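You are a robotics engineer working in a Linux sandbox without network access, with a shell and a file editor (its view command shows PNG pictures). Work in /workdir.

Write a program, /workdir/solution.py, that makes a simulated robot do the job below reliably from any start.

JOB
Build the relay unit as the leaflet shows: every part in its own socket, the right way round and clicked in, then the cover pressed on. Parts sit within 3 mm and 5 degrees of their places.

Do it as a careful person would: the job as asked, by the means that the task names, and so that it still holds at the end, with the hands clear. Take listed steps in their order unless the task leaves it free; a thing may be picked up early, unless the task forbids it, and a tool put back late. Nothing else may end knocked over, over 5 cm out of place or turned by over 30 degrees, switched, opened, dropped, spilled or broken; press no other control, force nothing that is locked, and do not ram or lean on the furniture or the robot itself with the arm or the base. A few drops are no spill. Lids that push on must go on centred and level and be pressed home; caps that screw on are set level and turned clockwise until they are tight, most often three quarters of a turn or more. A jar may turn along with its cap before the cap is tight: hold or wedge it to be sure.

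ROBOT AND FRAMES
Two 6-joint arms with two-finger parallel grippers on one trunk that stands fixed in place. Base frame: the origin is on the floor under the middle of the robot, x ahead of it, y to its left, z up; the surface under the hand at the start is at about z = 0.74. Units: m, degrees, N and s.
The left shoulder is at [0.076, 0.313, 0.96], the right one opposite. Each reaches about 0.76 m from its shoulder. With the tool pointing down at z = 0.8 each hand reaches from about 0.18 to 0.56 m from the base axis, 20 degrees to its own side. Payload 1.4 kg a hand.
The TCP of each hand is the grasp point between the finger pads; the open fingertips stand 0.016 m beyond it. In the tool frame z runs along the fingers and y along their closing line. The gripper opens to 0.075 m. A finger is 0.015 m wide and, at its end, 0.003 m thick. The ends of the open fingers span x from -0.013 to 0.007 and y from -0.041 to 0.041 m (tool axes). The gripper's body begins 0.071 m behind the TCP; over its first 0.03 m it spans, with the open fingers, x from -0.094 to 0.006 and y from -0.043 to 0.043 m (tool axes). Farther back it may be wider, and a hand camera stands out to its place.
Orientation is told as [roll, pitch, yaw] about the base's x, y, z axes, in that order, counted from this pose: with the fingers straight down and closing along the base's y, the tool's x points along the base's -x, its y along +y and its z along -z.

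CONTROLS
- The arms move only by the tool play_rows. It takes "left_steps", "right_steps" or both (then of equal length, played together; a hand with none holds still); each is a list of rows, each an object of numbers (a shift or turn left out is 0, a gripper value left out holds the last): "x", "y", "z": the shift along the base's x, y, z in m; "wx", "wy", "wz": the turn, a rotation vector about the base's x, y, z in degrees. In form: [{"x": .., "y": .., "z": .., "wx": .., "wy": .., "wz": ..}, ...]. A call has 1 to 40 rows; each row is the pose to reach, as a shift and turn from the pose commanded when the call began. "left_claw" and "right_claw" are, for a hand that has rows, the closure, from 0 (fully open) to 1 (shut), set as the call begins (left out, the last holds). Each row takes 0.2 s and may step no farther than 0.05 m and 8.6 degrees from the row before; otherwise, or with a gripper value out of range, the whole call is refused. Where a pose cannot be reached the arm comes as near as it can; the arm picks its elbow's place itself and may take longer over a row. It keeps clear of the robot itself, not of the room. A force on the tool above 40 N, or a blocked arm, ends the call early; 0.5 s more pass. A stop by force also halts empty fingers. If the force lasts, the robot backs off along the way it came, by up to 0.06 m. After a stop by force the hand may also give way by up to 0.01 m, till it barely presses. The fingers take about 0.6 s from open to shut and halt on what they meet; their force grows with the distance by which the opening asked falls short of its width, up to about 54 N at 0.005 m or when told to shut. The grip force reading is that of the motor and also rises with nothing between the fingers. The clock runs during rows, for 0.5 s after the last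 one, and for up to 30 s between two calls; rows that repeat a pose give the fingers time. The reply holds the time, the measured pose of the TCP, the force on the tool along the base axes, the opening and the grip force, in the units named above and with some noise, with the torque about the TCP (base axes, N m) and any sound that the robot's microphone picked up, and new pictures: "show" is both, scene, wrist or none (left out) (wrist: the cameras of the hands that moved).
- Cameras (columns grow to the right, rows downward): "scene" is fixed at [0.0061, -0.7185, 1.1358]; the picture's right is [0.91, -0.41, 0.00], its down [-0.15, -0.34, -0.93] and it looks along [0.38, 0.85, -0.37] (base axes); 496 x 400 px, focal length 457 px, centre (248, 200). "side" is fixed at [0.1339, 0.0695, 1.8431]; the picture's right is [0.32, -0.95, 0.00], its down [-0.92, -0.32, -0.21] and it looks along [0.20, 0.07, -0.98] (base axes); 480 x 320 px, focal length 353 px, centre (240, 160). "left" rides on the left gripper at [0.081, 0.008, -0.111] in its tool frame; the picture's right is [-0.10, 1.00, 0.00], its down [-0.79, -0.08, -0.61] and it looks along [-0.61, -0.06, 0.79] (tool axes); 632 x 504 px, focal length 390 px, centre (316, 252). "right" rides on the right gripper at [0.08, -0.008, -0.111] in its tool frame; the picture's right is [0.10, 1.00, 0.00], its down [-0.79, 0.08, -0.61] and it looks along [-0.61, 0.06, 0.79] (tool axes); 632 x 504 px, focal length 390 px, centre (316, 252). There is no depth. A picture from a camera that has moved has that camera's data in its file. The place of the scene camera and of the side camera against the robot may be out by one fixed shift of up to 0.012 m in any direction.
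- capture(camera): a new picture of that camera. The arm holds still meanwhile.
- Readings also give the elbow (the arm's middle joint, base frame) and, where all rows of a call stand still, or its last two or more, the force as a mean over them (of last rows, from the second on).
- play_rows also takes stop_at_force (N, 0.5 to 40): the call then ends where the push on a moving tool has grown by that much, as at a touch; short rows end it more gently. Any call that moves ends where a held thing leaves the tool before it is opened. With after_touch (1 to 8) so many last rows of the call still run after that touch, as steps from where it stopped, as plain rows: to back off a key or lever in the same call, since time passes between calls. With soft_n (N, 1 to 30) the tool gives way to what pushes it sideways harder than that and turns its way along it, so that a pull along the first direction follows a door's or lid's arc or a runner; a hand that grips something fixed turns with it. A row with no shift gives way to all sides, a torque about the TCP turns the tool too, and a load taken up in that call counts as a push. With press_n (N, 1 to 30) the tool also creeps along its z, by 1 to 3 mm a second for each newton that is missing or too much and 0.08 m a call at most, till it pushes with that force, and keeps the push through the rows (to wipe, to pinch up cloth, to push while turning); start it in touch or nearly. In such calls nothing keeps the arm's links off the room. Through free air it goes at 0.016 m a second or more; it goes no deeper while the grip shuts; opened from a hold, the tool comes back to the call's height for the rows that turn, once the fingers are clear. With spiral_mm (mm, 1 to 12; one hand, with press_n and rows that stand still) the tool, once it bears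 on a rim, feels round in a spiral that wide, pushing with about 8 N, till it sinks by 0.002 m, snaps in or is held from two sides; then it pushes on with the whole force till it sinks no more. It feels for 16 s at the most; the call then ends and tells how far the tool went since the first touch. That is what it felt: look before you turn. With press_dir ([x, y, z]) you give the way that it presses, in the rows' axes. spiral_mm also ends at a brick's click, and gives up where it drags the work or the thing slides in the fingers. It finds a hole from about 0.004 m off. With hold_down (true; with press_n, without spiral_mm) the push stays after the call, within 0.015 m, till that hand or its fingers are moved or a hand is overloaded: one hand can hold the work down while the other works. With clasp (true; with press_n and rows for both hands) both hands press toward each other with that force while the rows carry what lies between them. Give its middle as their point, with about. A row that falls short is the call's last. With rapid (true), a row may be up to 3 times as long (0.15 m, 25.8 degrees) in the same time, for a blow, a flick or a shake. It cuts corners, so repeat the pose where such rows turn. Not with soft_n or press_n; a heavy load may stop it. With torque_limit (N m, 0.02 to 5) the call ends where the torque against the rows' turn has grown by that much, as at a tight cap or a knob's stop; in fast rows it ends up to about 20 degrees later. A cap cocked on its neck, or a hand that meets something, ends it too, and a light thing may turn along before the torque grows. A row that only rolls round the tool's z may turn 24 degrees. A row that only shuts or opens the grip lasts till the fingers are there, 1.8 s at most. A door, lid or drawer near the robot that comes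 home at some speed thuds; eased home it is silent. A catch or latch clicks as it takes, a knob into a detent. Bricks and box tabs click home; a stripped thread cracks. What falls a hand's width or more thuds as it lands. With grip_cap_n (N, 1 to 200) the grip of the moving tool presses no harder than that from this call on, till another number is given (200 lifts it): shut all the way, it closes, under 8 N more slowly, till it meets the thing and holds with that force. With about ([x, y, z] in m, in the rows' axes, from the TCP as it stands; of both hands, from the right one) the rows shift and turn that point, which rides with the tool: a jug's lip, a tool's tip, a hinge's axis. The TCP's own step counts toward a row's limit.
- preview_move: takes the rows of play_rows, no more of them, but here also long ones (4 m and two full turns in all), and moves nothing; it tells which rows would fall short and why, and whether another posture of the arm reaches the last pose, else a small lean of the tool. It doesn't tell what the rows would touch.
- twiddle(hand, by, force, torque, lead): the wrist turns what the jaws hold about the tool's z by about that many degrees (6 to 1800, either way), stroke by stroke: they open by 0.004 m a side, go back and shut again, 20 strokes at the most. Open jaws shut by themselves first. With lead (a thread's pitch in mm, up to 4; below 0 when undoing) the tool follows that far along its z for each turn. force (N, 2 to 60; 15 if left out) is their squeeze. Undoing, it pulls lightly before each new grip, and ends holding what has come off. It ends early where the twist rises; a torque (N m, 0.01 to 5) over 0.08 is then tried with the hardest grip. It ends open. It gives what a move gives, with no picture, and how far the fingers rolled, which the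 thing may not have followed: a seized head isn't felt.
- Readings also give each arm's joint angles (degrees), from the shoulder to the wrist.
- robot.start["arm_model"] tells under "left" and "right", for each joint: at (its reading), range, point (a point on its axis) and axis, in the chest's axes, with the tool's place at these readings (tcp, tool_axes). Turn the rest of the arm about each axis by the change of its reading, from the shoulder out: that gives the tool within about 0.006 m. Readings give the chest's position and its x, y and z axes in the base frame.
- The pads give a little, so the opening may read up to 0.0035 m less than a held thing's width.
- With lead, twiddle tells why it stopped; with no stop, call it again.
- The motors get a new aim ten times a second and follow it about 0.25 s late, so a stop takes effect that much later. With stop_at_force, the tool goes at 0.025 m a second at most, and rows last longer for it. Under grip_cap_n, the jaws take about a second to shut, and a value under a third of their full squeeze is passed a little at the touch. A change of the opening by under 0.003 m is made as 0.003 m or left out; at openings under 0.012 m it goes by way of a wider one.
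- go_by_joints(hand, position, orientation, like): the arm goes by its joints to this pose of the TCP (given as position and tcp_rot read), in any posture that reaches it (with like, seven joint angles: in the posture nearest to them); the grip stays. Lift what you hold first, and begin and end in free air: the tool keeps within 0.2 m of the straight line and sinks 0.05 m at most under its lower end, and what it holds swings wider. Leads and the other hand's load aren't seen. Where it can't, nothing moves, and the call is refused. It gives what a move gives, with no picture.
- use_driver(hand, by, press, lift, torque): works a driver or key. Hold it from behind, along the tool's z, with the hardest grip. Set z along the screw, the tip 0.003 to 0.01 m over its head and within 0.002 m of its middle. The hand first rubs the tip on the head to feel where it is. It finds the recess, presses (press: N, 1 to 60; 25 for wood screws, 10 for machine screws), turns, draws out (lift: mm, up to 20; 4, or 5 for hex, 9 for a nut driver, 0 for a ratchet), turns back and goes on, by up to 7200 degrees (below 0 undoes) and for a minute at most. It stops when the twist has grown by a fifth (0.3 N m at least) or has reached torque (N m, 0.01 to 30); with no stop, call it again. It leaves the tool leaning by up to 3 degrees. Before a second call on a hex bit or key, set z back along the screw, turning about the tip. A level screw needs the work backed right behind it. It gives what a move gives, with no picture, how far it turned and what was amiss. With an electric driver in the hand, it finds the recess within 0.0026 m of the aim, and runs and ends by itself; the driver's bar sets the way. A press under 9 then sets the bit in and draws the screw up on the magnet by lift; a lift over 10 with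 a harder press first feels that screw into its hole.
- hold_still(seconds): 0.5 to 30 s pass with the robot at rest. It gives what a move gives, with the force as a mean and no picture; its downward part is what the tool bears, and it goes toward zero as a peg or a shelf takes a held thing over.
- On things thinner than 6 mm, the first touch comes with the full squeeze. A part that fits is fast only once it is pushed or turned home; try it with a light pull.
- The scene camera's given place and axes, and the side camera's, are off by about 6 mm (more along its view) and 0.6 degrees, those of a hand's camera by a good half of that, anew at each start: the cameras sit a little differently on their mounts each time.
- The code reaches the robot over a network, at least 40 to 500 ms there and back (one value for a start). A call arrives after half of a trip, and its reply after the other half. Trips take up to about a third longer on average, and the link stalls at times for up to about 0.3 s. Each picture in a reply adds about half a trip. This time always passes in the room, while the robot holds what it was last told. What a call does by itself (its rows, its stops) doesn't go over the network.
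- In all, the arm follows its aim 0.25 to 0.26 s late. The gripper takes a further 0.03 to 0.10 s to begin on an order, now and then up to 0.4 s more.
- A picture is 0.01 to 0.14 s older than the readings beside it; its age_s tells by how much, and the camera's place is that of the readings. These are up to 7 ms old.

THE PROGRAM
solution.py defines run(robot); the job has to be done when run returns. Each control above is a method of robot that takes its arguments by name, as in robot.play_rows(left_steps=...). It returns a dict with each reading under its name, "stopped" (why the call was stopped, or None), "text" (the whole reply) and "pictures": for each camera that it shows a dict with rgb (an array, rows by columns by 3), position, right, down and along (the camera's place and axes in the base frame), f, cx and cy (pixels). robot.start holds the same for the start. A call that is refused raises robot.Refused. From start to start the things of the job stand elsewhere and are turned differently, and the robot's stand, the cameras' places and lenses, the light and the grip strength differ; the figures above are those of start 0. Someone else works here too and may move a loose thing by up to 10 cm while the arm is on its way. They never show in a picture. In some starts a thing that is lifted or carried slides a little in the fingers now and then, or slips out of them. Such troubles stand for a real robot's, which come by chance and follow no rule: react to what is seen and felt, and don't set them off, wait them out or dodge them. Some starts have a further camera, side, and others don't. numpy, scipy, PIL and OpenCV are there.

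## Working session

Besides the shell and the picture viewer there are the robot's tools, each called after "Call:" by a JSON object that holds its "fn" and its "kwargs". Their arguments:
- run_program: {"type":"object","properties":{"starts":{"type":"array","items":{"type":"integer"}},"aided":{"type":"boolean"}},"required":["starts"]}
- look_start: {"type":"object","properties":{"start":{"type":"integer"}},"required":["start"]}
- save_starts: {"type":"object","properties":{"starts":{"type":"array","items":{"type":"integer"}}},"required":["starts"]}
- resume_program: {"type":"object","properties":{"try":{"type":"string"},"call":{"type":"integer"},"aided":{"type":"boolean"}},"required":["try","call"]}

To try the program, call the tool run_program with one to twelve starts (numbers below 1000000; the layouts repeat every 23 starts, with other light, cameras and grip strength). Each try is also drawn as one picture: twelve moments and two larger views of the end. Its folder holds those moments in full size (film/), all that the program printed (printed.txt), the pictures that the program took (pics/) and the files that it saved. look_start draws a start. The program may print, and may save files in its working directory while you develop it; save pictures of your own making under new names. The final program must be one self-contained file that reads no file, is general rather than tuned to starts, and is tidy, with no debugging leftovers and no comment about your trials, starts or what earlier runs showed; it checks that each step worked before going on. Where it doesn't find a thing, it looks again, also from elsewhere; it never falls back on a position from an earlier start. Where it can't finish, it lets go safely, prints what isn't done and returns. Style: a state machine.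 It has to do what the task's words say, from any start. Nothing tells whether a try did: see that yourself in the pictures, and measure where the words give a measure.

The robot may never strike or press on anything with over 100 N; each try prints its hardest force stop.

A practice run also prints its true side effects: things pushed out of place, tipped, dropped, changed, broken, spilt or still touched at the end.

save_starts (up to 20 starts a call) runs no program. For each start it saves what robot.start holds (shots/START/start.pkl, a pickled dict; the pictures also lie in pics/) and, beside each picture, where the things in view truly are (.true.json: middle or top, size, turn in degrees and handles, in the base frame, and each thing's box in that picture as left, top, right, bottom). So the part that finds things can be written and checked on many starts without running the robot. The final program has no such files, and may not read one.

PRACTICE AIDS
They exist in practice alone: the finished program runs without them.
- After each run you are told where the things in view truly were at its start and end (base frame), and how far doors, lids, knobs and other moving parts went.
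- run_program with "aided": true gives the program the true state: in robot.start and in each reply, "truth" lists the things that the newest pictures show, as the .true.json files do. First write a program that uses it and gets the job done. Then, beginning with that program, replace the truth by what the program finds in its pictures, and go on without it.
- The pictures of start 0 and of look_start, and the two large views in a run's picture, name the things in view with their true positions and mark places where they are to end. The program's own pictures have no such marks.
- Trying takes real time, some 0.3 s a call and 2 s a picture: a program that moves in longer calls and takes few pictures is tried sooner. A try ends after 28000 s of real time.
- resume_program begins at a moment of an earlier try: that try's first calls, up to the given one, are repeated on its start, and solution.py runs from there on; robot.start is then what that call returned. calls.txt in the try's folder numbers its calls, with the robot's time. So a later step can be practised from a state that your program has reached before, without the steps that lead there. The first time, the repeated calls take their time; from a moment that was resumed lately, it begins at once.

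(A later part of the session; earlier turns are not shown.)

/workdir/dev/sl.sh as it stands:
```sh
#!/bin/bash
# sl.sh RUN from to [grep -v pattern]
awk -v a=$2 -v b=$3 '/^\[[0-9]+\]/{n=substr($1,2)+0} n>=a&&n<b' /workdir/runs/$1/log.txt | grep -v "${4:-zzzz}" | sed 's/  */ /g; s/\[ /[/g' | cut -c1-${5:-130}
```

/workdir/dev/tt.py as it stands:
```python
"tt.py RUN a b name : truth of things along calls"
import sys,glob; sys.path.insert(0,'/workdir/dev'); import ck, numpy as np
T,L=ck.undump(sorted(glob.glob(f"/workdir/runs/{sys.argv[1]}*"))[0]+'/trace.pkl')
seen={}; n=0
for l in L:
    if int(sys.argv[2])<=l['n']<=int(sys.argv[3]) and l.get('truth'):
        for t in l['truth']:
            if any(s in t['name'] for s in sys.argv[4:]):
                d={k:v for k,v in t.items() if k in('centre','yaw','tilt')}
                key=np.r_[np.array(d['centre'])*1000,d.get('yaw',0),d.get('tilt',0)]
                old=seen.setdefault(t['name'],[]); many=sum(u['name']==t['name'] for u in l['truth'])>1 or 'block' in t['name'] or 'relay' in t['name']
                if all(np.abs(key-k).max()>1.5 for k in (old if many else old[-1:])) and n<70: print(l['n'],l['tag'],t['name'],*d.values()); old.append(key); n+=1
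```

```bash
cd /workdir; dev/sl.sh 040_start9 589 730 "review\|choose\|inspect\|pick" 200; python dev/tt.py 040_start9 589 1174 "blue fuse" | head -30;  python dev/tt.py 040_start9 320 440 "red fuse"; dev/sl.sh 040_start9 327 440 "review\|choose\|inspect\|pick" 200
```

```text
 first 176.31 0.87 [0. 1. -0.] [705.5 -239.7 742.3]
[598] 635s drag blue fuse
 drag right tilt 44.00 [-56.4 20.5 0. ] [15.7 -5.7 2.1] [3.8 74.7 33.5 16.3 -12.9 92.5]
 thing blue fuse 0.64 [1.9 -0.3 -1.1 -1.4 1.4 -1.1]
 dragged [4.7 0.5 -1.4] [-56.8 17.6 -1.3]
 first 109.28 0.88 [0. 1. -0.] [648.9 -216. 742.3]
[614] 647s drag blue fuse
 drag right tilt 32.00 [-4.2 -23.6 0. ] [3. 16.9 1.7] [14.3 65.6 54.2 22.5 -3.1 -95.9]
 thing blue fuse 0.85 [-0.9 -0.4 -0.9 -0.1 1.3 1.4]
 dragged [-2.2 -0.1 0.8] [-2.9 -12.3 -1.8]
 first 96.47 0.76 [0. 1. 0.1] [648.5 -228.9 742.8]
[628] 656s drag blue fuse
 drag right tilt 40.00 [4.2 -23.6 0. ] [-3.2 18.2 3.6] [7.3 61.9 61. 12.8 -6.3 46.5]
 thing blue fuse 0.77 [-2.6 0.9 1. -1.4 0.9 -0.3]
 dragged [0.5 0.2 1.1] [4.6 -29. -1.4]
 first 30.14 0.76 [0. 1. 0.] [656.6 -250.3 742.4]
[642] 666s drag blue fuse
 drag right tilt 40.00 [-6.9 -39.4 0. ] [2.9 16.5 3.3] [8.4 64. 57. 13.7 4.4 -56.4]
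 thing blue fuse 0.83 [0.5 -0.5 0.6 0.2 0.4 0.8]
 dragged [-1.5 -0.3 0.7] [-7. -27.2 -0.9]
 first 48.39 0.73 [0. 1. 0.] [655.3 -273.6 742.5]
[656] 677s drag blue fuse
 drag right tilt 40.00 [-4.2 -23.6 0. ] [2.9 16.7 4. ] [5.1 65.8 48.5 18.1 -1.4 -9.5]
 thing blue fuse 0.79 [-1.8 0.5 0.2 -1.6 0.4 -0.1]
 dragged [-2.2 -0.4 1.9] [-2.7 -12.3 -1.1]
 first 40.61 0.76 [-0. 1. 0.] [657.1 -280.8 742.5]
[670] 685s drag blue fuse
 drag right tilt 40.00 [-12. 20.8 0. ] [10. -17.3 2.5] [-1.8 63.6 59.5 16.9 21.1 -98.6]
 thing blue fuse 0.89 [-1.7 -0.5 -0. 0.1 0.5 0.8]
 dragged [-7. -0.1 3.8] [-12.3 14.3 -1.8]
 first 38.72 0.75 [-0. 1. 0.] [653.8 -268.4 742.4]
[684] 694s drag blue fuse
 drag right tilt 40.00 [-4.2 23.6 0. ] [3.2 -17.9 1.4] [-6.3 64.9 60.6 11.2 12.4 73.4]
 thing blue fuse 0.73 [-3.4 0.2 1.3 -0.6 1.8 -0.1]
 dragged [-8.9 0.6 3.5] [-1.9 10.5 -1.9]
 first 48.75 0.76 [0. 1. 0.] [653.6 -259.3 742.5]
[698] 702s drag blue fuse
 drag right tilt 32.00 [-4.2 -23.6 0. ] [3.1 17.5 2.1] [0.8 63.4 60.5 19.1 1.8 106. ]
 thing blue fuse 0.77 [-3.5 0.8 -0.3 -0.9 1.3 -1.2]
 dragged [1.6 1. 0.1] [-1.3 -23.1 1. ]
 first 86.44 0.76 [-0. 1. 0.] [652.5 -285.3 742.6]
[712] 711s drag blue fuse
 drag right tilt 42.00 [-4.2 23.6 0. ] [3.1 -17.8 3.8] [-5.5 65. 53.9 14. 11.3 25.7]
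 thing blue fuse 0.73 [-1.6 0.3 0.2 -2.4 1.2 0.3]
 dragged [-1. 0.3 1.5] [-1. 5.4 -1.1]
 first 98.72 0.75 [-0. 1. 0.1] [652.6 -284.9 742.8]
[726] 720s drag blue fuse
 drag right tilt 44.00 [-4.2 23.6 0. ] [3.1 -17.8 2.7] [8.2 66.3 56.9 10.4 -17.9 -51.5]
 thing blue fuse 0.80 [-0.6 0.4 -0.7 -2.4 -0.4 -0.4]
 dragged [1.4 0.8 0.4] [-6.5 17.8 -1.3]
589 release blue fuse [0.702, -0.244, 0.742] 72.0 90
605 drag blue fuse [0.655, -0.223, 0.742] 58.0 90
606 drag blue fuse [0.647, -0.221, 0.742] 60.0 90
622 drag blue fuse [0.646, -0.228, 0.742] 60.0 90
623 drag blue fuse [0.646, -0.23, 0.742] 61.0 90
624 drag blue fuse [0.645, -0.23, 0.742] 63.0 90
636 drag blue fuse [0.653, -0.252, 0.742] 68.0 90
649 drag blue fuse [0.653, -0.254, 0.742] 68.0 90
650 drag blue fuse [0.652, -0.274, 0.742] 82.0 90
652 drag blue fuse [0.652, -0.275, 0.742] 84.0 90
664 drag blue fuse [0.653, -0.28, 0.742] 87.0 90
665 drag blue fuse [0.653, -0.282, 0.742] 88.0 90
677 drag blue fuse [0.653, -0.28, 0.742] 89.0 90
678 drag blue fuse [0.65, -0.271, 0.742] 89.0 90
692 drag blue fuse [0.65, -0.266, 0.742] 89.0 90
693 drag blue fuse [0.65, -0.262, 0.742] 90.0 90
705 drag blue fuse [0.65, -0.275, 0.742] 90.0 89
706 drag blue fuse [0.649, -0.286, 0.742] 89.0 89
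733 drag blue fuse [0.648, -0.274, 0.742] 87.0 90
734 drag blue fuse [0.646, -0.269, 0.742] 90.0 90
747 drag blue fuse [0.646, -0.265, 0.742] 90.0 90
748 drag blue fuse [0.646, -0.258, 0.742] 86.0 90
761 drag blue fuse [0.643, -0.237, 0.742] 85.0 90
762 drag blue fuse [0.643, -0.233, 0.742] 85.0 90
763 drag blue fuse [0.642, -0.233, 0.744] 85.0 90
764 drag blue fuse [0.642, -0.233, 0.742] 85.0 90
776 drag blue fuse [0.648, -0.24, 0.743] 87.0 88
777 drag blue fuse [0.65, -0.245, 0.743] 94.0 77
778 drag blue fuse [0.65, -0.245, 0.742] 94.0 90
789 drag blue fuse [0.65, -0.25, 0.742] 97.0 90
320 insert red fuse [0.747, -0.31, 0.742] 60.0 90
340 drag red fuse [0.731, -0.333, 0.742] 60.0 90
412 drag red fuse [0.657, -0.386, 0.742] 60.0 90
413 drag red fuse [0.652, -0.391, 0.742] 59.0 90
426 drag red fuse [0.553, -0.425, 0.742] 68.0 90
427 drag red fuse [0.55, -0.426, 0.742] 68.0 90
 first 60.24 0.87 [-0. 1. 0.] [750.7 -307.5 742.4]
[333] 365s drag red fuse
 drag right tilt 54.00 [-55. -95.3 0. ] [0. 0. 5.1] [1. 79.4 24. 4.1 6.8 -76.3]
 thing red fuse 0.85 [3.1 0.5 -0.4 1.2 0.1 0.8]
 dragged [1.1 -0.8 0.9] [-60.7 -85.7 -3.1]
[348] 378s search red fuse
 first 62.73 0.87 [-0. 1. 0.] [735. -331.6 742.4]
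[405] 466s drag red fuse
 drag right tilt 54.00 [-84.3 -70.7 0. ] [0. 0. 5.1] [-6.9 76.6 37.3 0.7 3.6 65.9]
 thing red fuse 0.81 [-3.3 0.7 1.7 -1.7 1.2 0.2]
 dragged [-1.4 0.4 1.7] [-82.9 -67.9 1.8]
 first 90.96 0.77 [0. 1. 0.] [655.8 -387.7 742.4]
[419] 479s drag red fuse
 drag right tilt 40.00 [-103.4 -37.6 0. ] [19. 6.9 2. ] [-11.9 65.8 60.3 9. 2.3 95.7]
 thing red fuse 0.78 [-5.1 0.6 0.5 -2.3 1.2 0.9]
 dragged [-0.1 0.5 0.2] [-102.6 -35. -1.7]
 first 11.62 0.72 [0. 1. 0.] [552.6 -425.9 742.4]
 plan right move 15.64 tilt 30.00 grasp 1.61 18.90 10.00
 thing red fuse 0.90 [-2.9 -0.1 0.4 0.1 0.2 -0. ]
 thing red fuse 0.89 [1.8 0.2 -0.3 0.2 0.5 -0.5]
 close in 14 [0.5 3.4 -1.4] 3.05 0.47
 thing red fuse 0.87 [0.2 0.1 0. 0.3 0.1 -0.5]
 close in 14 [-0.5 1.1 -1.5] 1.07 0.32
 down [-0.5 -0.9 2.1] 2.50
 gripped 17.90 of 18.90 off [0.1 0.1 -2.4 0.2 0.1 0.2]
```

```bash
cd /workdir; ls; wc -l src/*.py; ls runs | tail -8; cat solution.py
```

```text
dev
log.txt
old
pics
runs
shots
solution.py
src
start0
tools
view
   115 src/a_base.py
   151 src/b_shape.py
   245 src/c_models.py
   267 src/d_fit.py
   174 src/e_arm.py
   135 src/f_bench.py
   179 src/g_parts.py
   322 src/h_scene.py
   218 src/i_reach.py
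   355 src/j_plan.py
   184 src/k_rig.py
   175 src/l_hand.py
   430 src/m_job.py
  2950 total
038_start116
039_start5
039_start6
039_start9
040_start12
040_start13
040_start14
040_start9
import sys; sys.path.insert(0,'/workdir/dev')
import devrun
def run(robot): devrun.run(robot,limit=2200)
```

```bash
cd /workdir; cat src/m_job.py
```

```text
from l_hand import *

# ----------------------------------------------------------------------------- the job

BOARD_SEAT, COVER_SEAT = shift(z=23.8), shift(z=0.2)
PATIENCE = 150
# How far beyond its seat, as the camera sees it, a thing is aimed after each push that fails.
BIASES = (0.0, 0.0, 1.5, -1.5, 3.0, -3.0)
# Direction from the shoulder, reach, height over the bench and outward lean of the hand for each survey picture.
SURVEY = [(25, 260, 220, 0), (-5, 260, 220, 0), (-45, 260, 220, 0), (-30, 420, 190, 8), (-5, 420, 190, 8),
          (15, 420, 190, 8), (10, 260, 220, 0)]


class Step:
    """One line of the leaflet: a kind of thing and its seat, which for the board is in the nest and else on the board."""

    def __init__(self, kind, place):
        self.kind, self.place = kind, place
        self.failures, self.bias = [], np.zeros(3)
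        self.troubles = self.misses = self.detours = 0


def leaflet_steps():
    return ([Step(BOARD, BOARD_SEAT)]
            + [Step(RELAYS[colour], shift(x, 0, 1.2)) for colour, x in zip(RELAY_COLOURS, COLUMNS)]
            + [Step(FUSES[colour], shift(x, 39, 1.2)) for colour, x in zip(FUSE_COLOURS, COLUMNS)]
            + [Step(BLOCK, shift(x, -42, 1.2)) for x in COLUMNS]
            + [Step(SINK, shift(0, -41, 1.2)), Step(RADIO, shift(0, 39, 1.2)), Step(COVER, COVER_SEAT)])


class Job:
    """A state machine: each state is a method that returns the next one."""

    def __init__(self, robot):
        self.scene = Scene()
        self.rig = Hands(robot, self.scene)
        self.arms = self.rig.arms
        self.steps, self.patience = leaflet_steps(), PATIENCE
        self.base = self.thing = self.plan = self.origin = None

    def work(self):
        state = self.survey
        while state and self.patience > -20:
            self.patience -= 1
            try:
                state = state()
            except (Trouble, ValueError) as trouble:
                print(f"{state.__name__}: {trouble}")
                state = self.recover
        print("Not done: " + ", ".join(step.kind.name for step in self.steps) if self.steps else "The relay unit is built.")

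    # ---- helpers

    @property
    def step(self):
        return self.steps[0]

    @property
    def seat(self):
        return moved(self.base.pose @ self.step.place, self.step.bias)

    @property
    def holder(self):
        return next((arm for arm in self.arms.values() if arm.held), None)

    def misfit(self, thing):
        """How far a thing's foot is beside its seat at the worst corner, and how high over it."""
        corners = np.array([(x, y, 0) for x in (-1, 1) for y in (-1, 1)]) * (thing.kind.shape.high - thing.kind.shape.low) / 2
        misses = [carry(inverse(self.seat @ twin) @ thing.pose, corners) - corners for twin in thing.kind.twins]
        return min((np.abs(miss[:, :2]).max(), miss[:, 2].mean()) for miss in misses)

    def candidates(self):
        return [thing for thing in self.scene.things if thing.kind is self.step.kind]

    def planner(self, thing, care=1.0):
        return Planner(self.scene, self.arms, thing, self.base.pose @ self.step.place, self.step.failures, care)

    def excess(self, plan, cost):
        """Whether a part's plan costs more than a detour, of which each further one is dearer."""
        return self.thing.kind.small and plan.cost > cost + 6 * self.step.detours

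    def fit_base(self, view):
        self.rig.fit_thing(self.base, view, 2.0, 0.5, 0.65)
        if self.step.kind is not BOARD:
            self.scene.fixtures["nest"].pose = self.base.pose @ inverse(BOARD_SEAT)

    def sight_seat(self, arm):
        """Find the held thing and its seat in one picture; the board hides its seat from the hand that holds it."""
        view = self.rig.look(arm)
        self.rig.fit_held(arm, view, 0.7, 2.0)
        self.fit_base(self.rig.side_view(arm, self.thing) if self.step.kind is BOARD else view)

    def lift(self, arm, by):
        self.rig.line(arm, arm.within_reach(moved(arm.tool, by)), 7)

    # ---- states

    def survey(self):
        views = []
        for arm in (self.arms["right"], self.arms["left"]):
            self.rig.set_opening(arm, 0)
            for azimuth, reach, height, tilt in SURVEY:
                foot = shift(*shoulder(arm.name)[:2], TABLE + height) @ spin(2, azimuth * SIDE[arm.name])
                self.rig.travel(arm, foot @ shift(reach) @ spin(1, 180 - tilt))
                views.append(self.rig.look(arm))
        if not all(self.scene.find_nest(views, name) for name in SIDE):
            raise Trouble("the nest was not found")
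        self.scene.find_fixtures(views)
        self.scene.find_board(views)
        self.scene.find_cover(views)
        for radius, view in itertools.product((250, 450), sorted(views, key=lambda view: view.pose[2, 3])):
            self.scene.find_parts(view, view.pose[:3, 3], radius, False)
        self.base = self.scene.fixtures["nest"]
        return self.choose

    def choose(self):
        if not self.steps or self.patience < 0:
            return self.finish
        things = self.candidates()
        if not things:
            return self.search

        def effort(thing):
            planner = self.planner(thing)
            return min(planner.plan(planner.picks(thing.pose)).cost, 30) + 30 * (thing.kind.small and thing.mistakable)

        self.thing = min(things, key=effort) if len(things) > 1 else things[0]
        return self.inspect

    def inspect(self):
        """Look at the chosen thing from near by, until it is clear how it lies."""
        thing, scene = self.thing, self.scene
        view = self.rig.view_of(thing.middle, 170 if thing.kind.small else 280)
        for other in scene.things:
            if other is thing or (other.kind.colour == thing.kind.colour and np.linalg.norm(other.middle - thing.middle) < 20):
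                scene.forget(other)
        if not thing.kind.small:
            self.rig.fit_thing(thing, view, 4, 3)
            scene.rest(thing, view)
            scene.things.append(thing)
            return self.pick
        scene.find_parts(view, thing.middle, 25, True)
        found = [part for part in scene.things if np.linalg.norm(part.middle - thing.middle) < 25 and part.kind is thing.kind]
        scene.refresh(view)
        if not found:
            return self.choose
        self.thing = part = min(found, key=lambda part: np.linalg.norm(part.middle - thing.middle))
        eyes = [view.pose[:3, 3]]
        trace("first", view, part.kind.shape, part.pose, part.lead, part.guesses[0].quality)  # dev
        say("first", part.lead, part.guesses[0].quality, part.pose[2, :3], part.middle)  # dev
        while len(eyes) < 4 and (part.lead < 200 or part.guesses[0].quality < 0.8):
            view = self.rig.view_of(part.middle, 170, eyes)
            eyes.append(view.pose[:3, 3])
            scene.review(part, view)
            trace("review", view, part.kind.shape, part.pose, part.lead, part.guesses[0].quality)  # dev
            say("review", part.lead, part.guesses[0].quality, part.pose[2, :3])  # dev
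        return self.pick if part.plausible and part.kind is thing.kind else self.choose

    def pick(self):
        thing, rig, planner = self.thing, self.rig, self.planner(self.thing)
        plan, twist, lying = planner.plan(planner.picks(thing.pose)), np.eye(4), None
        if self.excess(plan, planner.least_cost() + planner.DETOUR):
            rough = planner.rough_pick(thing.pose)
            if self.excess(plan, rough.cost):
                plan, twist, lying = rough, inverse(thing.pose) @ rough.pose, thing.pose
        if not plan.arm:
            return self.drag
        arm, grasp = plan.arm, plan.grasp
        goal = thing.pose @ twist @ grasp.pose
        back = way_out(goal)
        say("plan", arm.name, plan.state, plan.cost, "tilt", 180 - slant(goal), "grasp", grasp.cost, grasp.width, apart(twist, np.eye(4))[1])  # dev

        def locate():
            view = rig.look(arm)
            rig.fit_thing(thing, view, (2, 2, 1), (1.5, 1.5, 3))
            self.scene.rest(thing, view)
            return thing.pose @ twist @ grasp.pose

        rig.set_opening(arm, planner.pick_costs(arm, thing.pose @ twist, grasp[None], lying)[1][0])
        height = 14 if thing.kind.small else 24
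        rig.travel(arm, moved(goal, (height + 16) * back))
        goal = rig.close_in(arm, locate(), locate, back, height, 1.0)
        low = gripper_points(goal[None], arm.opening)[0, :, 2].min() - carry(thing.pose, thing.kind.skin)[:, 2].min()
        touch_down = 2.5 * (low < 1.5)
        rig.line(arm, shift(z=-touch_down) @ goal, 3, 0.0 if touch_down else 0.8)
        for _ in range(2):
            say("down", carry(arm.tool, TIP) - carry(goal, TIP), touch_down)  # dev
            if touch_down or np.linalg.norm(carry(arm.tool, TIP) - carry(goal, TIP)) < 1.6:
                break
            rig.approach(arm, goal, back)
        self.origin = thing.pose = thing.pose @ twist
        rig.take(arm, thing, grasp, 4.5)
        self.step.misses = 0
        self.lift(arm, 30 * back)
        return self.hold

    def drag(self):
        """Rake a part that can't be taken where it lies to a better place."""
        thing, rig = self.thing, self.rig
        plan = self.planner(thing).drag(thing.pose) if thing.kind.small else None
        if plan is None:
            raise Trouble(f"there is no way to take the {thing.kind.name}")
        arm, goal, pull = plan
        offset = goal[:3, 3] - thing.middle
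        above = UP * (carry(thing.pose, thing.kind.skin)[:, 2].max() + 6 - carry(goal, TIP)[2])
        say("drag", arm.name, "tilt", 180 - slant(goal), pull, carry(goal, TIP) - thing.middle, arm.angles(goal))  # dev

        def locate():
            view = rig.look(arm)
            rig.fit_thing(thing, view, (2, 2, 1), (1.5, 1.5, 3))
            self.scene.rest(thing, view)
            return frame(goal[:3, :3], thing.middle + offset)

        rig.set_opening(arm, 0)
        rig.travel(arm, moved(goal, above + 18 * UP))
        start = locate()
        for _ in range(2):
            rig.line(arm, moved(start, above), 4, 0.8)
        rig.line(arm, start, 4, 0.0)
        self.step.failures.append((arm.name, start))
        rig.rake(arm, start, pull, 1.5 if above[2] > 10 else 4.0)
        say("dragged", arm.force, carry(arm.tool, TIP) - carry(start, TIP))  # dev
        thing.pose = moved(thing.pose, 0.8 * (carry(arm.tool, TIP) - carry(start, TIP)) * (1, 1, 0))
        self.lift(arm, 35 * UP)
        return self.choose

    def hold(self):
        """See how the thing sits in the fingers, and decide what to do with it."""
        arm, thing, planner = self.holder, self.thing, self.planner(self.thing, 0.2)
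        quality = self.rig.fit_held(arm, self.rig.look(arm), 2.0, 6.0)
        if thing.kind.small and (quality < 0.55 or arm.opening > arm.grasp.width + 0.7 or thing.lead < 100 - 50 * self.step.detours):
            return self.put_aside
        self.plan = planner.plan([(arm, arm.grasp[None], np.zeros(1))])
        say("plan", arm.name, self.plan.state, self.plan.cost, planner.least_cost())  # dev
        if not self.plan.arm or self.patience < 0 or self.excess(self.plan, planner.least_cost() + planner.DETOUR):
            return self.put_aside
        return {"insert": self.insert, "hand over": self.hand_over, "set down": self.set_down}[self.plan.state]

    def hand_over(self):
        """Pass the thing to the other hand; a part that the other hand can't take is laid down, to be looked at anew."""
        thing, rig, plan = self.thing, self.rig, self.plan
        giver, taker, offset = plan.arm, rig.other(plan.arm), np.eye(4)

        def locate():
            nonlocal offset
            offset = rig.fit_meeting(giver, taker, offset)
            thing.pose = inverse(offset) @ thing.pose
            return thing.pose @ plan.taker.pose

        rig.travel(giver, plan.pose @ giver.grasp.pose)
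        goal = thing.pose @ plan.taker.pose
        back = -goal[:3, 2]
        rig.set_opening(taker, plan.taker.opened(9))
        rig.travel(taker, moved(goal, 50 * back))
        waiting = taker.tool
        try:
            goal = locate()
            for height in (22, 0):
                goal = rig.close_in(taker, goal, locate, back, height, 1.0)
                if np.linalg.norm(carry(goal, TIP) + height * back - carry(taker.tool, TIP)) > 5:
                    raise Trouble("the hands did not meet")
            rig.take(taker, thing, plan.taker, 1.0)
        except Trouble as trouble:
            say("TROUBLE", rig.robot.n, "meeting", trouble)  # dev
            rig.set_opening(taker, plan.taker.opened(9))
            rig.line(taker, waiting, 8)
            if not thing.kind.small or giver.emptied:
                raise
            print(f"hand_over: {trouble}")
            return self.put_aside
        self.step.misses = 0
        rig.let_go(giver, 8)
        rig.line(giver, giver.tool @ shift(z=-50), 8)
        rig.travel(giver, giver.home)
        return self.hold

    def set_down(self):
        rig, plan, arm = self.rig, self.plan, self.plan.arm
        back = way_out(plan.pose @ arm.grasp.pose)
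        rig.travel(arm, moved(plan.pose @ arm.grasp.pose, 30 * UP))
        rig.fit_held(arm, rig.look(arm), 1.0, 3.0)
        rig.approach(arm, moved(plan.pose @ arm.grasp.pose, 10 * UP), UP)
        rig.line(arm, moved(plan.pose @ arm.grasp.pose, -3 * UP), 3, 0.0)
        rig.let_go(arm, 14)
        self.lift(arm, 35 * back)
        return self.choose

    def insert(self):
        """Lower the held thing onto its seat, until it stands in the middle of it."""
        thing, rig, arm, kind = self.thing, self.rig, self.plan.arm, self.thing.kind
        twin = min(kind.twins, key=lambda twin: apart(self.seat @ twin, self.plan.pose)[1])

        def locate():
            self.sight_seat(arm)
            return self.seat @ twin @ arm.grasp.pose

        rig.travel(arm, moved(self.seat @ twin @ arm.grasp.pose, (kind.depth + 22) * UP))
        sight = unit((thing.middle - (arm.tool @ inverse(arm.mount))[:3, 3]) * (1, 1, 0))
        self.step.bias = BIASES[self.step.misses % len(BIASES)] * sight
        if kind is BOARD:
            rig.view_of(self.seat[:3, 3], 230)
        goal = locate()
        for attempt in range(5):
            goal = rig.close_in(arm, goal, locate, UP, kind.depth + 6, 0.6)
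            rig.line(arm, moved(goal, -2 * UP), 3, 0.0)
            goal = locate()
            beside, height = self.misfit(thing)
            say("lowered", step_to(self.seat @ twin, thing.pose) / STEP_UNITS, beside, arm.force, rig.clicks)  # dev
            tolerance = (0.9 if kind.small else 2.0) + 0.2 * attempt
            if rig.clicks or beside < tolerance + 2 * (height < kind.depth - 2.5):
                return self.push
        raise Trouble(f"the {kind.name} did not find its seat")

    def push(self):
        """Press the thing in, lightly at first and harder only if it has found its way."""
        thing, rig, arm, step = self.thing, self.rig, self.plan.arm, self.step
        rig.lean(arm, thing.pose[:3, 3], 9)
        self.sight_seat(arm)
        beside, height = self.misfit(thing)
        say("leant", step_to(self.seat, thing.pose) / STEP_UNITS, arm.force)  # dev
        found = beside < 4 and height < thing.kind.catch + 2.7
        for newtons in (17, 23, 29):
            if found and thing.kind is not BOARD and (not rig.clicks or thing.kind is COVER):
                rig.lean(arm, thing.pose[:3, 3], newtons)
                say("pushed", newtons, arm.force, rig.clicks)  # dev
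        if rig.clicks or (found and thing.kind is BOARD):
            return self.release
        rig.lean(arm, thing.pose[:3, 3], 0)
        step.misses += 1
        if step.misses % 2 == 0:
            raise Trouble(f"the {thing.kind.name} did not go in")
        self.lift(arm, 22 * UP)
        return self.hold

    def release(self):
        """Let go of the seated thing, which is now a piece of the unit; the board, which doesn't click, is looked at."""
        thing, rig, arm = self.thing, self.rig, self.plan.arm
        rig.clicks = 0
        rig.lean(arm, thing.pose[:3, 3], 0)
        rig.let_go(arm, 6)
        if thing.kind is BOARD:
            self.lift(arm, 30 * UP)
            self.fit_base(rig.side_view(arm, thing))
            self.step.bias = np.zeros(3)
            say("seated", step_to(self.seat, thing.pose) / STEP_UNITS)  # dev
            if max(self.misfit(thing)) > 2.2:
                raise Trouble("the board does not lie in the nest")
            self.base = thing
        else:
            self.base.kind = self.base.kind.joined(thing.kind, self.step.place)
            self.scene.things.remove(thing)
        self.steps, self.patience = self.steps[1:], PATIENCE
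        self.scene.expect([step.kind for step in self.steps])
        if thing.kind is not BOARD:
            self.lift(arm, 30 * UP)
        return self.choose

    def search(self):
        """Look for the present step's thing: where it was last, at the parts of its colour, and then all over the mat."""
        kind, scene = self.step.kind, self.scene
        last = scene.last_seen.get(kind.colour or kind, scene.fixtures["nest"].middle)
        alike = [thing for thing in scene.things if kind.small and thing.kind.colour == kind.colour]
        grid = [np.array((x, y, TABLE)) for x in range(270, 800, 130) for y in range(-480, 601, 180) if scene.on_mat((x, y)) > 0]
        spots = [last, last] + [thing.middle for thing in alike] + sorted(grid, key=lambda spot: np.linalg.norm(spot - last))
        views = []
        for spot in (np.r_[spot[:2], TABLE] for spot in spots):
            try:
                views.append(self.rig.view_of(spot, 230 if kind.small else 330, [view.pose[:3, 3] for view in views[-1:]]))
            except Trouble:
                continue
            for thing in [thing for thing in alike if np.linalg.norm(thing.middle - spot) < 30]:
                scene.forget(thing)
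            if kind.small:
                scene.find_parts(views[-1], spot, 110, True)
            else:
                (scene.find_board if kind is BOARD else scene.find_cover)(views[-3:])
            scene.refresh(views[-1])
            if self.candidates():
                return self.choose
        self.patience -= PATIENCE // 4
        raise Trouble(f"no {kind.name} is in sight")

    def recover(self):
        """Get the hands clear after a trouble, and go on from what they hold."""
        rig = self.rig
        if self.holder and rig.clicks:
            return self.release
        for arm in self.arms.values():
            if arm.held and arm.emptied:
                self.scene.forget(arm.held)
                arm.held = None
            if not arm.held and arm.shut and arm.opening > 0.6:
                rig.set_opening(arm, min(OPEN, arm.opening + 10))
            if arm.tool[2, 3] < TABLE + 90:
                if self.steps:
                    self.step.failures.append((arm.name, arm.tool))
                rig.lean(arm, arm.tool[:3, 3], 0)
                self.lift(arm, 35 * UP + (15 * (arm.tool[0, 3] < 350), 0, 0))
        if self.holder:
            self.step.troubles += 1
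            return self.hold if self.step.troubles % 3 else self.put_aside
        if self.base is None:
            self.patience -= PATIENCE // 3
            return self.survey if self.patience > 0 else self.finish
        return self.choose

    def put_aside(self):
        """Lay the held thing down: a part on a free spot, however it sits in the fingers, a big thing where it was."""
        rig, thing, arm = self.rig, self.thing, self.holder
        if not thing.kind.small:
            self.plan = Plan(0, arm, arm.grasp, "set down", self.origin)
            return self.set_down
        spot = min(self.planner(thing).free_spots(), key=lambda spot: abs(np.linalg.norm(spot - shoulder(arm.name)) - 440))
        x, y, _ = spot - shoulder(arm.name)
        goal = shift(*spot) @ spin(2, math.degrees(math.atan2(y, x))) @ spin(1, 180) @ shift(*-TIP)
        self.step.detours += 1
        rig.travel(arm, moved(goal, 55 * UP))
        rig.line(arm, moved(goal, -6 * UP), 5, 0.0)
        rig.let_go(arm, 20)
        self.lift(arm, 45 * UP)
        self.scene.forget(thing)
        return self.choose

    def finish(self):
        for arm in self.arms.values():
            self.rig.travel(arm, arm.home)


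def run(robot):
    Job(robot).work()
```

```bash
cd /workdir; cat src/h_scene.py
```

```text
from g_parts import *

# ----------------------------------------------------------------------------- what is where


FURNITURE = [box(3000, 3000, TABLE - 200, TABLE), box(360, 890, 835, 920, 4), box(90, 90, 895, 1000, 60, 300),
             box(90, 90, 895, 1000, 60, -300)]


def turned(kind, pose, rot):
    """A thing's pose after a turn about its middle."""
    middle = carry(pose, kind.shape.middle)
    return frame(rot, middle - rot @ middle) @ pose


def levelled(kind, pose, stands):
    """The nearest pose in which a thing lies flat, in one of some ways."""
    up = max((pose[:3, :3] @ RESTING[stand][2, :3] for stand in stands), key=lambda up: up[2])
    return turned(kind, pose, turn(unit(np.cross(up, UP)) * math.acos(min(1, up[2]))))


class Thing:
    def __init__(self, kind, pose):
        self.kind, self.pose = kind, pose
        self.in_hand = False

    @property
    def middle(self):
        return carry(self.pose, self.kind.shape.middle)

    def solids(self):
        return [solid.at(self.pose) for solid in self.kind.solids]


class Part(Thing):
    """A small part, with all the guesses that may still explain it."""

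    def __init__(self, guesses):
        super().__init__(None, None)
        self.settle(guesses)

    def settle(self, guesses):
        self.guesses = []
        for guess in sorted(guesses, key=lambda guess: -guess.score):
            if all(not guess.same(other) for other in self.guesses):
                self.guesses.append(guess)
        best = self.guesses[0]
        self.guesses = [guess for guess in self.guesses[:6] if guess.score > best.score - 900]
        self.kind, self.pose = best.kind, best.pose
        self.lead = min([best.score - guess.score for guess in self.guesses[1:]], default=900)
        self.mistakable = any(guess.kind is not best.kind and guess.score > best.score - 200 for guess in self.guesses)
        self.plausible = best.quality > 0.6 and best.latest > (230 if best.kind is SINK else 0)


def balance(view):
    """Set a view's colour gain from the mat in it; tell whether it showed enough of the mat."""
    colours = view.smooth[::4, ::4][view.free()[::4, ::4] > 0]
    red, green, blue = colours.T
    colours = colours[(blue > 1.08 * red) & (blue < 1.7 * red) & (green > 100)]
    if len(colours) > 1500:
        gain = np.median(colours, 0) / MAT
        view.gain = gain / math.sqrt(gain.mean())
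    return len(colours) > 1500


class Scene:
    """The fixtures on the bench and the loose things, as far as they are known."""

    TRAYS = ((LEFT_TRAY, 70, 283), (RIGHT_TRAY, 65, -278))

    def __init__(self):
        self.calibration = Calibration()
        self.fixtures, self.things, self.last_seen, self.mat = {}, [], {}, None
        self.kinds = SMALL_KINDS

    def everything(self, but=()):
        return [thing for thing in [*self.fixtures.values(), *self.things] if thing not in but]

    def shapes(self, but=()):
        return [(thing.kind.shape, thing.pose) for thing in self.everything(but)]

    def solids(self, but=()):
        return [solid for thing in self.everything(but) for solid in thing.solids()]

    def forget(self, thing):
        self.last_seen[thing.kind.colour or thing.kind] = thing.middle
        self.things = [other for other in self.things if other is not thing]

    def expect(self, kinds):
        """Note which kinds are still loose; a part that was taken for any other gets its next best guess."""
        self.kinds = [kind for kind in SMALL_KINDS if kind in kinds]
        for part in [thing for thing in self.things if thing.kind.small and thing.kind not in kinds]:
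            guesses = [guess for guess in part.guesses if guess.kind in kinds]
            if guesses:
                part.settle(guesses)
            else:
                self.forget(part)

    def floors(self, points):
        """Height of what a part would lie on at each point."""
        heights = np.arange(TABLE + 60, TABLE - 0.1, -0.5)
        lines = (points[:, None] * (1, 1, 0) + heights[:, None] * UP).reshape(-1, 1, 3)
        solids = FURNITURE[:1] + self.solids([thing for thing in self.things if thing.kind.small])
        return heights[(clearance(lines, 0.0, solids, 1.0).reshape(len(points), -1) < 0.01).argmax(1)]

    def floor(self, point):
        return self.floors(point[None])[0]

    def place_views(self, views):
        for view in views:
            view.tool = self.calibration.true_pose(view.hand, view.joints)
            view.pose = view.tool @ inverse(view.mount)

    def recalibrate(self, views):
        self.calibration.solve()
        self.place_views(views)
        for name, pose in self.calibration.marks.items():
            self.fixtures[name].pose = pose

    def sight(self, view, name, mm, tries):
        """Find a fixture in a view, if enough of it is there, and note it for the calibration."""
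        fixture = self.fixtures[name]
        shape, pose = fixture.kind.shape, fixture.pose
        if self.calibration.has_seen(name, view) or share_seen(view, shape, pose) < 0.55:
            return
        fit = fit_widely(shape, pose, view, mm, mm / 4, 0.8, tries)
        if fit.quality > (0.77 if fixture.kind is NEST else 0.7) and fit.count > 100:
            self.calibration.sight(name, view, fit)

    def add_fixture(self, kind, pose):
        self.calibration.add_mark(kind.name, pose)
        self.fixtures[kind.name] = Thing(kind, self.calibration.marks[kind.name])

    def find_nest(self, views, hand):
        """Find the nest in one hand's views and get a first calibration of that arm from it."""
        own, known = [view for view in views if view.hand == hand], self.fixtures.get("nest")
        near, radius = (known.pose[:3, 3], 70) if known else ((480, 40, TABLE), 200)
        hints = [(*search_mosaic(mosaic([view]), NEST.shape, near, radius, range(-106, -73, 4)), view) for view in own]
        for pose, _, view in sorted(hints, key=lambda hint: -hint[1])[:8]:
            fit = fit_widely(NEST.shape, pose, view, 8, 2, 0.8, 8)
            if fit.quality > 0.77 and share_seen(view, NEST.shape, fit.pose) > 0.5:
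                if not known:
                    self.add_fixture(NEST, fit.pose)
                self.calibration.sight("nest", view, fit)
                self.recalibrate(views)
                for other in own:
                    self.sight(other, "nest", 4, 3)
                    self.recalibrate(views)
                return True
        return False

    def find_fixtures(self, views):
        """Find the trays, the board's rest, the leaflet and the mat's outline, and calibrate on them."""
        nest, plan = self.fixtures["nest"].pose, mosaic(views)
        for kind, x, y in self.TRAYS:
            pose, score = search_mosaic(plan, kind.shape, (nest[0, 3] + x, nest[1, 3] + y, TABLE), 80, range(-120, -59, 3))
            if score > 0.45:
                self.add_fixture(kind, pose)
        for view in views:
            for name in self.calibration.marks:
                self.sight(view, name, 3, 2)
            self.recalibrate(views)
        self.find_rest(views)
        plan = mosaic(views, TABLE)
        leaflet = find_leaflet(plan, nest)
        if leaflet is None:
            leaflet = shift(nest[0, 3] + 185, nest[1, 3], TABLE) @ spin(2, -90)
        self.fixtures["leaflet"] = Thing(LEAFLET, leaflet)
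        grey, u, v = grey_and_tint(plan.smooth)
        level, a, b = grey_and_tint(MAT)
        matte = (np.hypot(u / grey - a / level, v / grey - b / level) < 0.07) & (grey > 0.7 * level) & plan.covered
        self.mat = cv2.convexHull(plan.ground(largest_patch(matte, 5), TABLE)[:, :2].astype(np.float32))

    def find_rest(self, views):
        near = carry(shift(*self.fixtures["nest"].pose[:2, 3]), (-129, 277, TABLE))
        pose, score = search_mosaic(mosaic(views), REST.shape, near, 80, range(-120, -59, 3))
        if score > 0.35:
            self.fixtures["rest"] = Thing(REST, pose)

    def replace(self, kind, pose):
        """Note where the only thing of a kind now is (None: unknown)."""
        self.things = [thing for thing in self.things if thing.kind is not kind]
        if pose is not None:
            self.things.append(Thing(kind, pose))
            return self.things[-1]

    def find_board(self, views):
        plan = mosaic(views, TABLE + 16)
        patch = largest_patch(cv2.blur(greenness(plan.smooth), (11, 11)) > 6, 15)
        if len(patch) > 500:
            near = plan.ground(patch.mean(0), TABLE + 16)
            pose, _ = search_mosaic(plan, BOARD.shape, near, 50, range(0, 360, 5), greenness)
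            for view in sorted(views, key=lambda view: -share_seen(view, BOARD.shape, pose))[:4]:
                for way in (pose, pose @ spin(2, 180)):
                    fit = fit_widely(BOARD.shape, way, view, 6, 4, 0.8, 5)
                    if fit.quality > 0.75:
                        return self.replace(BOARD, fit.pose)
        return self.replace(BOARD, None)

    def find_cover(self, views):
        """Look for two thin dark lines side by side."""
        others = self.shapes([thing for thing in self.things if thing.kind is COVER])
        best = Fit(None, None, 0.72, [])
        for pose in strip_pairs(views, others, self.mat):
            for view in sorted(views, key=lambda view: -strips_shown(view, pose))[:2]:
                fit = fit_pose(COVER.shape, pose, [view], (10, 5, 3, 2), pose, stiffness((8, 4, 1.5), (0.5, 0.5, 4)), blind=2)
                if fit.quality > best.quality and fit.count > 40:
                    best = fit
            if best.quality > 0.8:
                break
        return self.replace(COVER, best.pose)

    def on_mat(self, point):
        """How far inside the mat's outline a point lies."""
        return cv2.pointPolygonTest(self.mat, (float(point[0]), float(point[1])), True)

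    def blobs(self, view, but=()):
        """Patches of a part's colour that no known thing explains, as (area, colour, point on the bench)."""
        small = view.shrunk(2)
        paints = expected_paints(small, self.shapes(but), (0, 0, *small.size))
        rgb, names = small.smooth / small.gain, list(PAINT)
        hidden = widen((paints == -2) | (paints == names.index("paper")), 3)
        masks = {}
        for colour in ("orange", "blue", "red", "yellow", "green"):
            similar = np.nonzero(likeness(list(PAINT.values()), colour) > 0.02)[0]
            masks[colour] = (likeness(rgb, colour) > 0.55) & ~widen(np.isin(paints, similar), 3) & ~hidden
        grey = cv2.cvtColor(view.smooth, cv2.COLOR_RGB2GRAY)
        ripple = cv2.resize(np.abs(grey - cv2.GaussianBlur(grey, (0, 0), 1.5)), paints.shape[::-1], interpolation=cv2.INTER_AREA)
        hidden |= widen(np.isin(paints, [names.index("frame"), names.index("finger")]), 2)
        plain = ~widen(np.any(list(masks.values()), 0) | hidden, 2) & ~widen(cv2.Laplacian(paints.astype(np.float32), -1) != 0, 1)
        masks["fin"] = cv2.blur(((ripple > 3) & plain & (likeness(rgb, "metal") > 0.3)).astype(np.float32), (7, 7)) > 0.5
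        found = []
        for colour, mask in masks.items():
            _, _, stats, centres = cv2.connectedComponentsWithStats(cv2.morphologyEx(mask.astype(np.uint8), cv2.MORPH_CLOSE, None))
            for (*_, pixels), centre in zip(stats[1:], centres[1:]):
                point = small.ground(centre, TABLE + 10)
                distance = np.linalg.norm(point - view.pose[:3, 3])
                area = pixels * (carry(inverse(view.pose), point)[2] / small.focal) ** 2
                if 35 < area < 2500 and pixels > 8 and distance < 650 and self.on_mat(point) > (5 if colour == "fin" else -15):
                    found.append((area, colour, point))
        return found

    def evidence(self, view, middle, radius, but):
        return Evidence(view, middle, radius, self.shapes(but))

    def identify(self, view, colour, point, closely, but=()):
        """The guesses that may explain a patch of colour."""
        kinds = [kind for kind in self.kinds if kind.colour == colour or (kind.colour, colour) == ("orange", "yellow")]
        if not kinds:
            return []
        pixel = view.project(point)
        floor = self.floor(view.ground(pixel, self.floor(point) + 8))
        evidence = self.evidence(view, view.ground(pixel, floor + 8), max(kind.radius for kind in kinds), but)
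        if not evidence.valid or evidence.shown < 0.9 or (colour == "fin" and evidence.odd > 0.15):
            return []
        guesses = []
        for kind in kinds:
            for pose in lying_poses(kind, evidence, floor, closely):
                guess = Guess(kind, pose, about_middle(kind, pose, (8, 8, 3), (8, 8, 15)))
                guesses.append(guess.follow(view, evidence, 0.1, False))
        return guesses

    def find_parts(self, view, centre, radius, closely):
        """Add the parts that a view shows round a point and that aren't known yet."""
        tried = []
        while True:
            blobs = [(area, colour, point) for area, colour, point in self.blobs(view)
                     if np.linalg.norm((point - centre)[:2]) < radius
                     and all(colour != old or np.linalg.norm(point - place) > 10 for old, place in tried)]
            if not blobs:
                return
            _, colour, point = max(blobs, key=lambda blob: blob[0] * (0.05 if blob[1] == "fin" else 1))
            tried.append((colour, point))
            guesses = self.identify(view, colour, point, closely)
            if guesses:
                part = Part(guesses)
                if part.plausible and all(np.linalg.norm(part.middle - other.middle) > 9 for other in self.things):
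                    self.rest(part, view)
                    self.things.append(part)

    def review(self, part, view):
        """Weigh a part's guesses by one more view, along with new ones if they fit it badly."""
        evidence = self.evidence(view, part.middle, part.kind.radius, [part])
        if evidence.valid:
            earlier, middle = part.guesses[0].score, part.middle
            part.settle([guess.follow(view, evidence, 1.5, True) for guess in part.guesses])
            if part.guesses[0].quality < 0.8:
                fresh = self.identify(view, part.kind.colour, middle, True, [part])
                for guess in fresh:
                    guess.score += earlier - 60
                part.settle(part.guesses + fresh)
            self.rest(part, view)

    def in_sight(self, thing, view):
        """Whether no other known thing stands between a camera and a thing."""
        line = thing.middle + unit(view.pose[:3, 3] - thing.middle) * np.linspace(6, 120, 40)[:, None]
        return clearance(line[None], 0.0, self.solids([thing]), 5.0)[0] > 1.5

    def refresh(self, view):
        """Forget the loose parts that a view ought to show and doesn't, or that were doubtful, and add those that are new."""
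        for thing in [thing for thing in self.things if thing.kind.small and not thing.in_hand]:
            if np.linalg.norm(thing.middle - view.pose[:3, 3]) < 330 and self.in_sight(thing, view):
                evidence = self.evidence(view, thing.middle, thing.kind.radius, [thing])
                if evidence.valid and evidence.shown > 0.9:
                    score, pose = evidence.slide(thing.kind.shape, thing.pose)
                    if score < -150 or apart(pose, thing.pose)[0] > 6 or thing.guesses[0].score < 200:
                        trace("gone", view, thing.kind.shape, thing.pose, score)  # dev
                        self.forget(thing)
        self.find_parts(view, view.pose[:3, 3], 300, False)

    def rest(self, thing, view):
        """Lay a thing flat, if it nearly lies so, and move a part along a view's ray toward what it must lie on."""
        flat = levelled(thing.kind, thing.pose, thing.kind.stands)
        if apart(flat, thing.pose)[1] < (6 if thing.kind.small else 1.5):
            thing.pose = flat
        if thing.kind.small and thing.pose[2, 2] < 0.95:
            points, ray = carry(thing.pose, thing.kind.skin), thing.middle - view.pose[:3, 3]
            lowest = points[:, 2].min()
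            rise = min(self.floors(points[points[:, 2] < lowest + 2]) - lowest, key=lambda rise: abs(rise - 1))
            height_doubt = ray[2] * np.linalg.norm(ray) / (500 * thing.kind.radius)
            if -2.5 < rise < 4:
                thing.pose = shift(*ray * rise / ray[2] * height_doubt ** 2 / (height_doubt ** 2 + 1.4)) @ thing.pose
```

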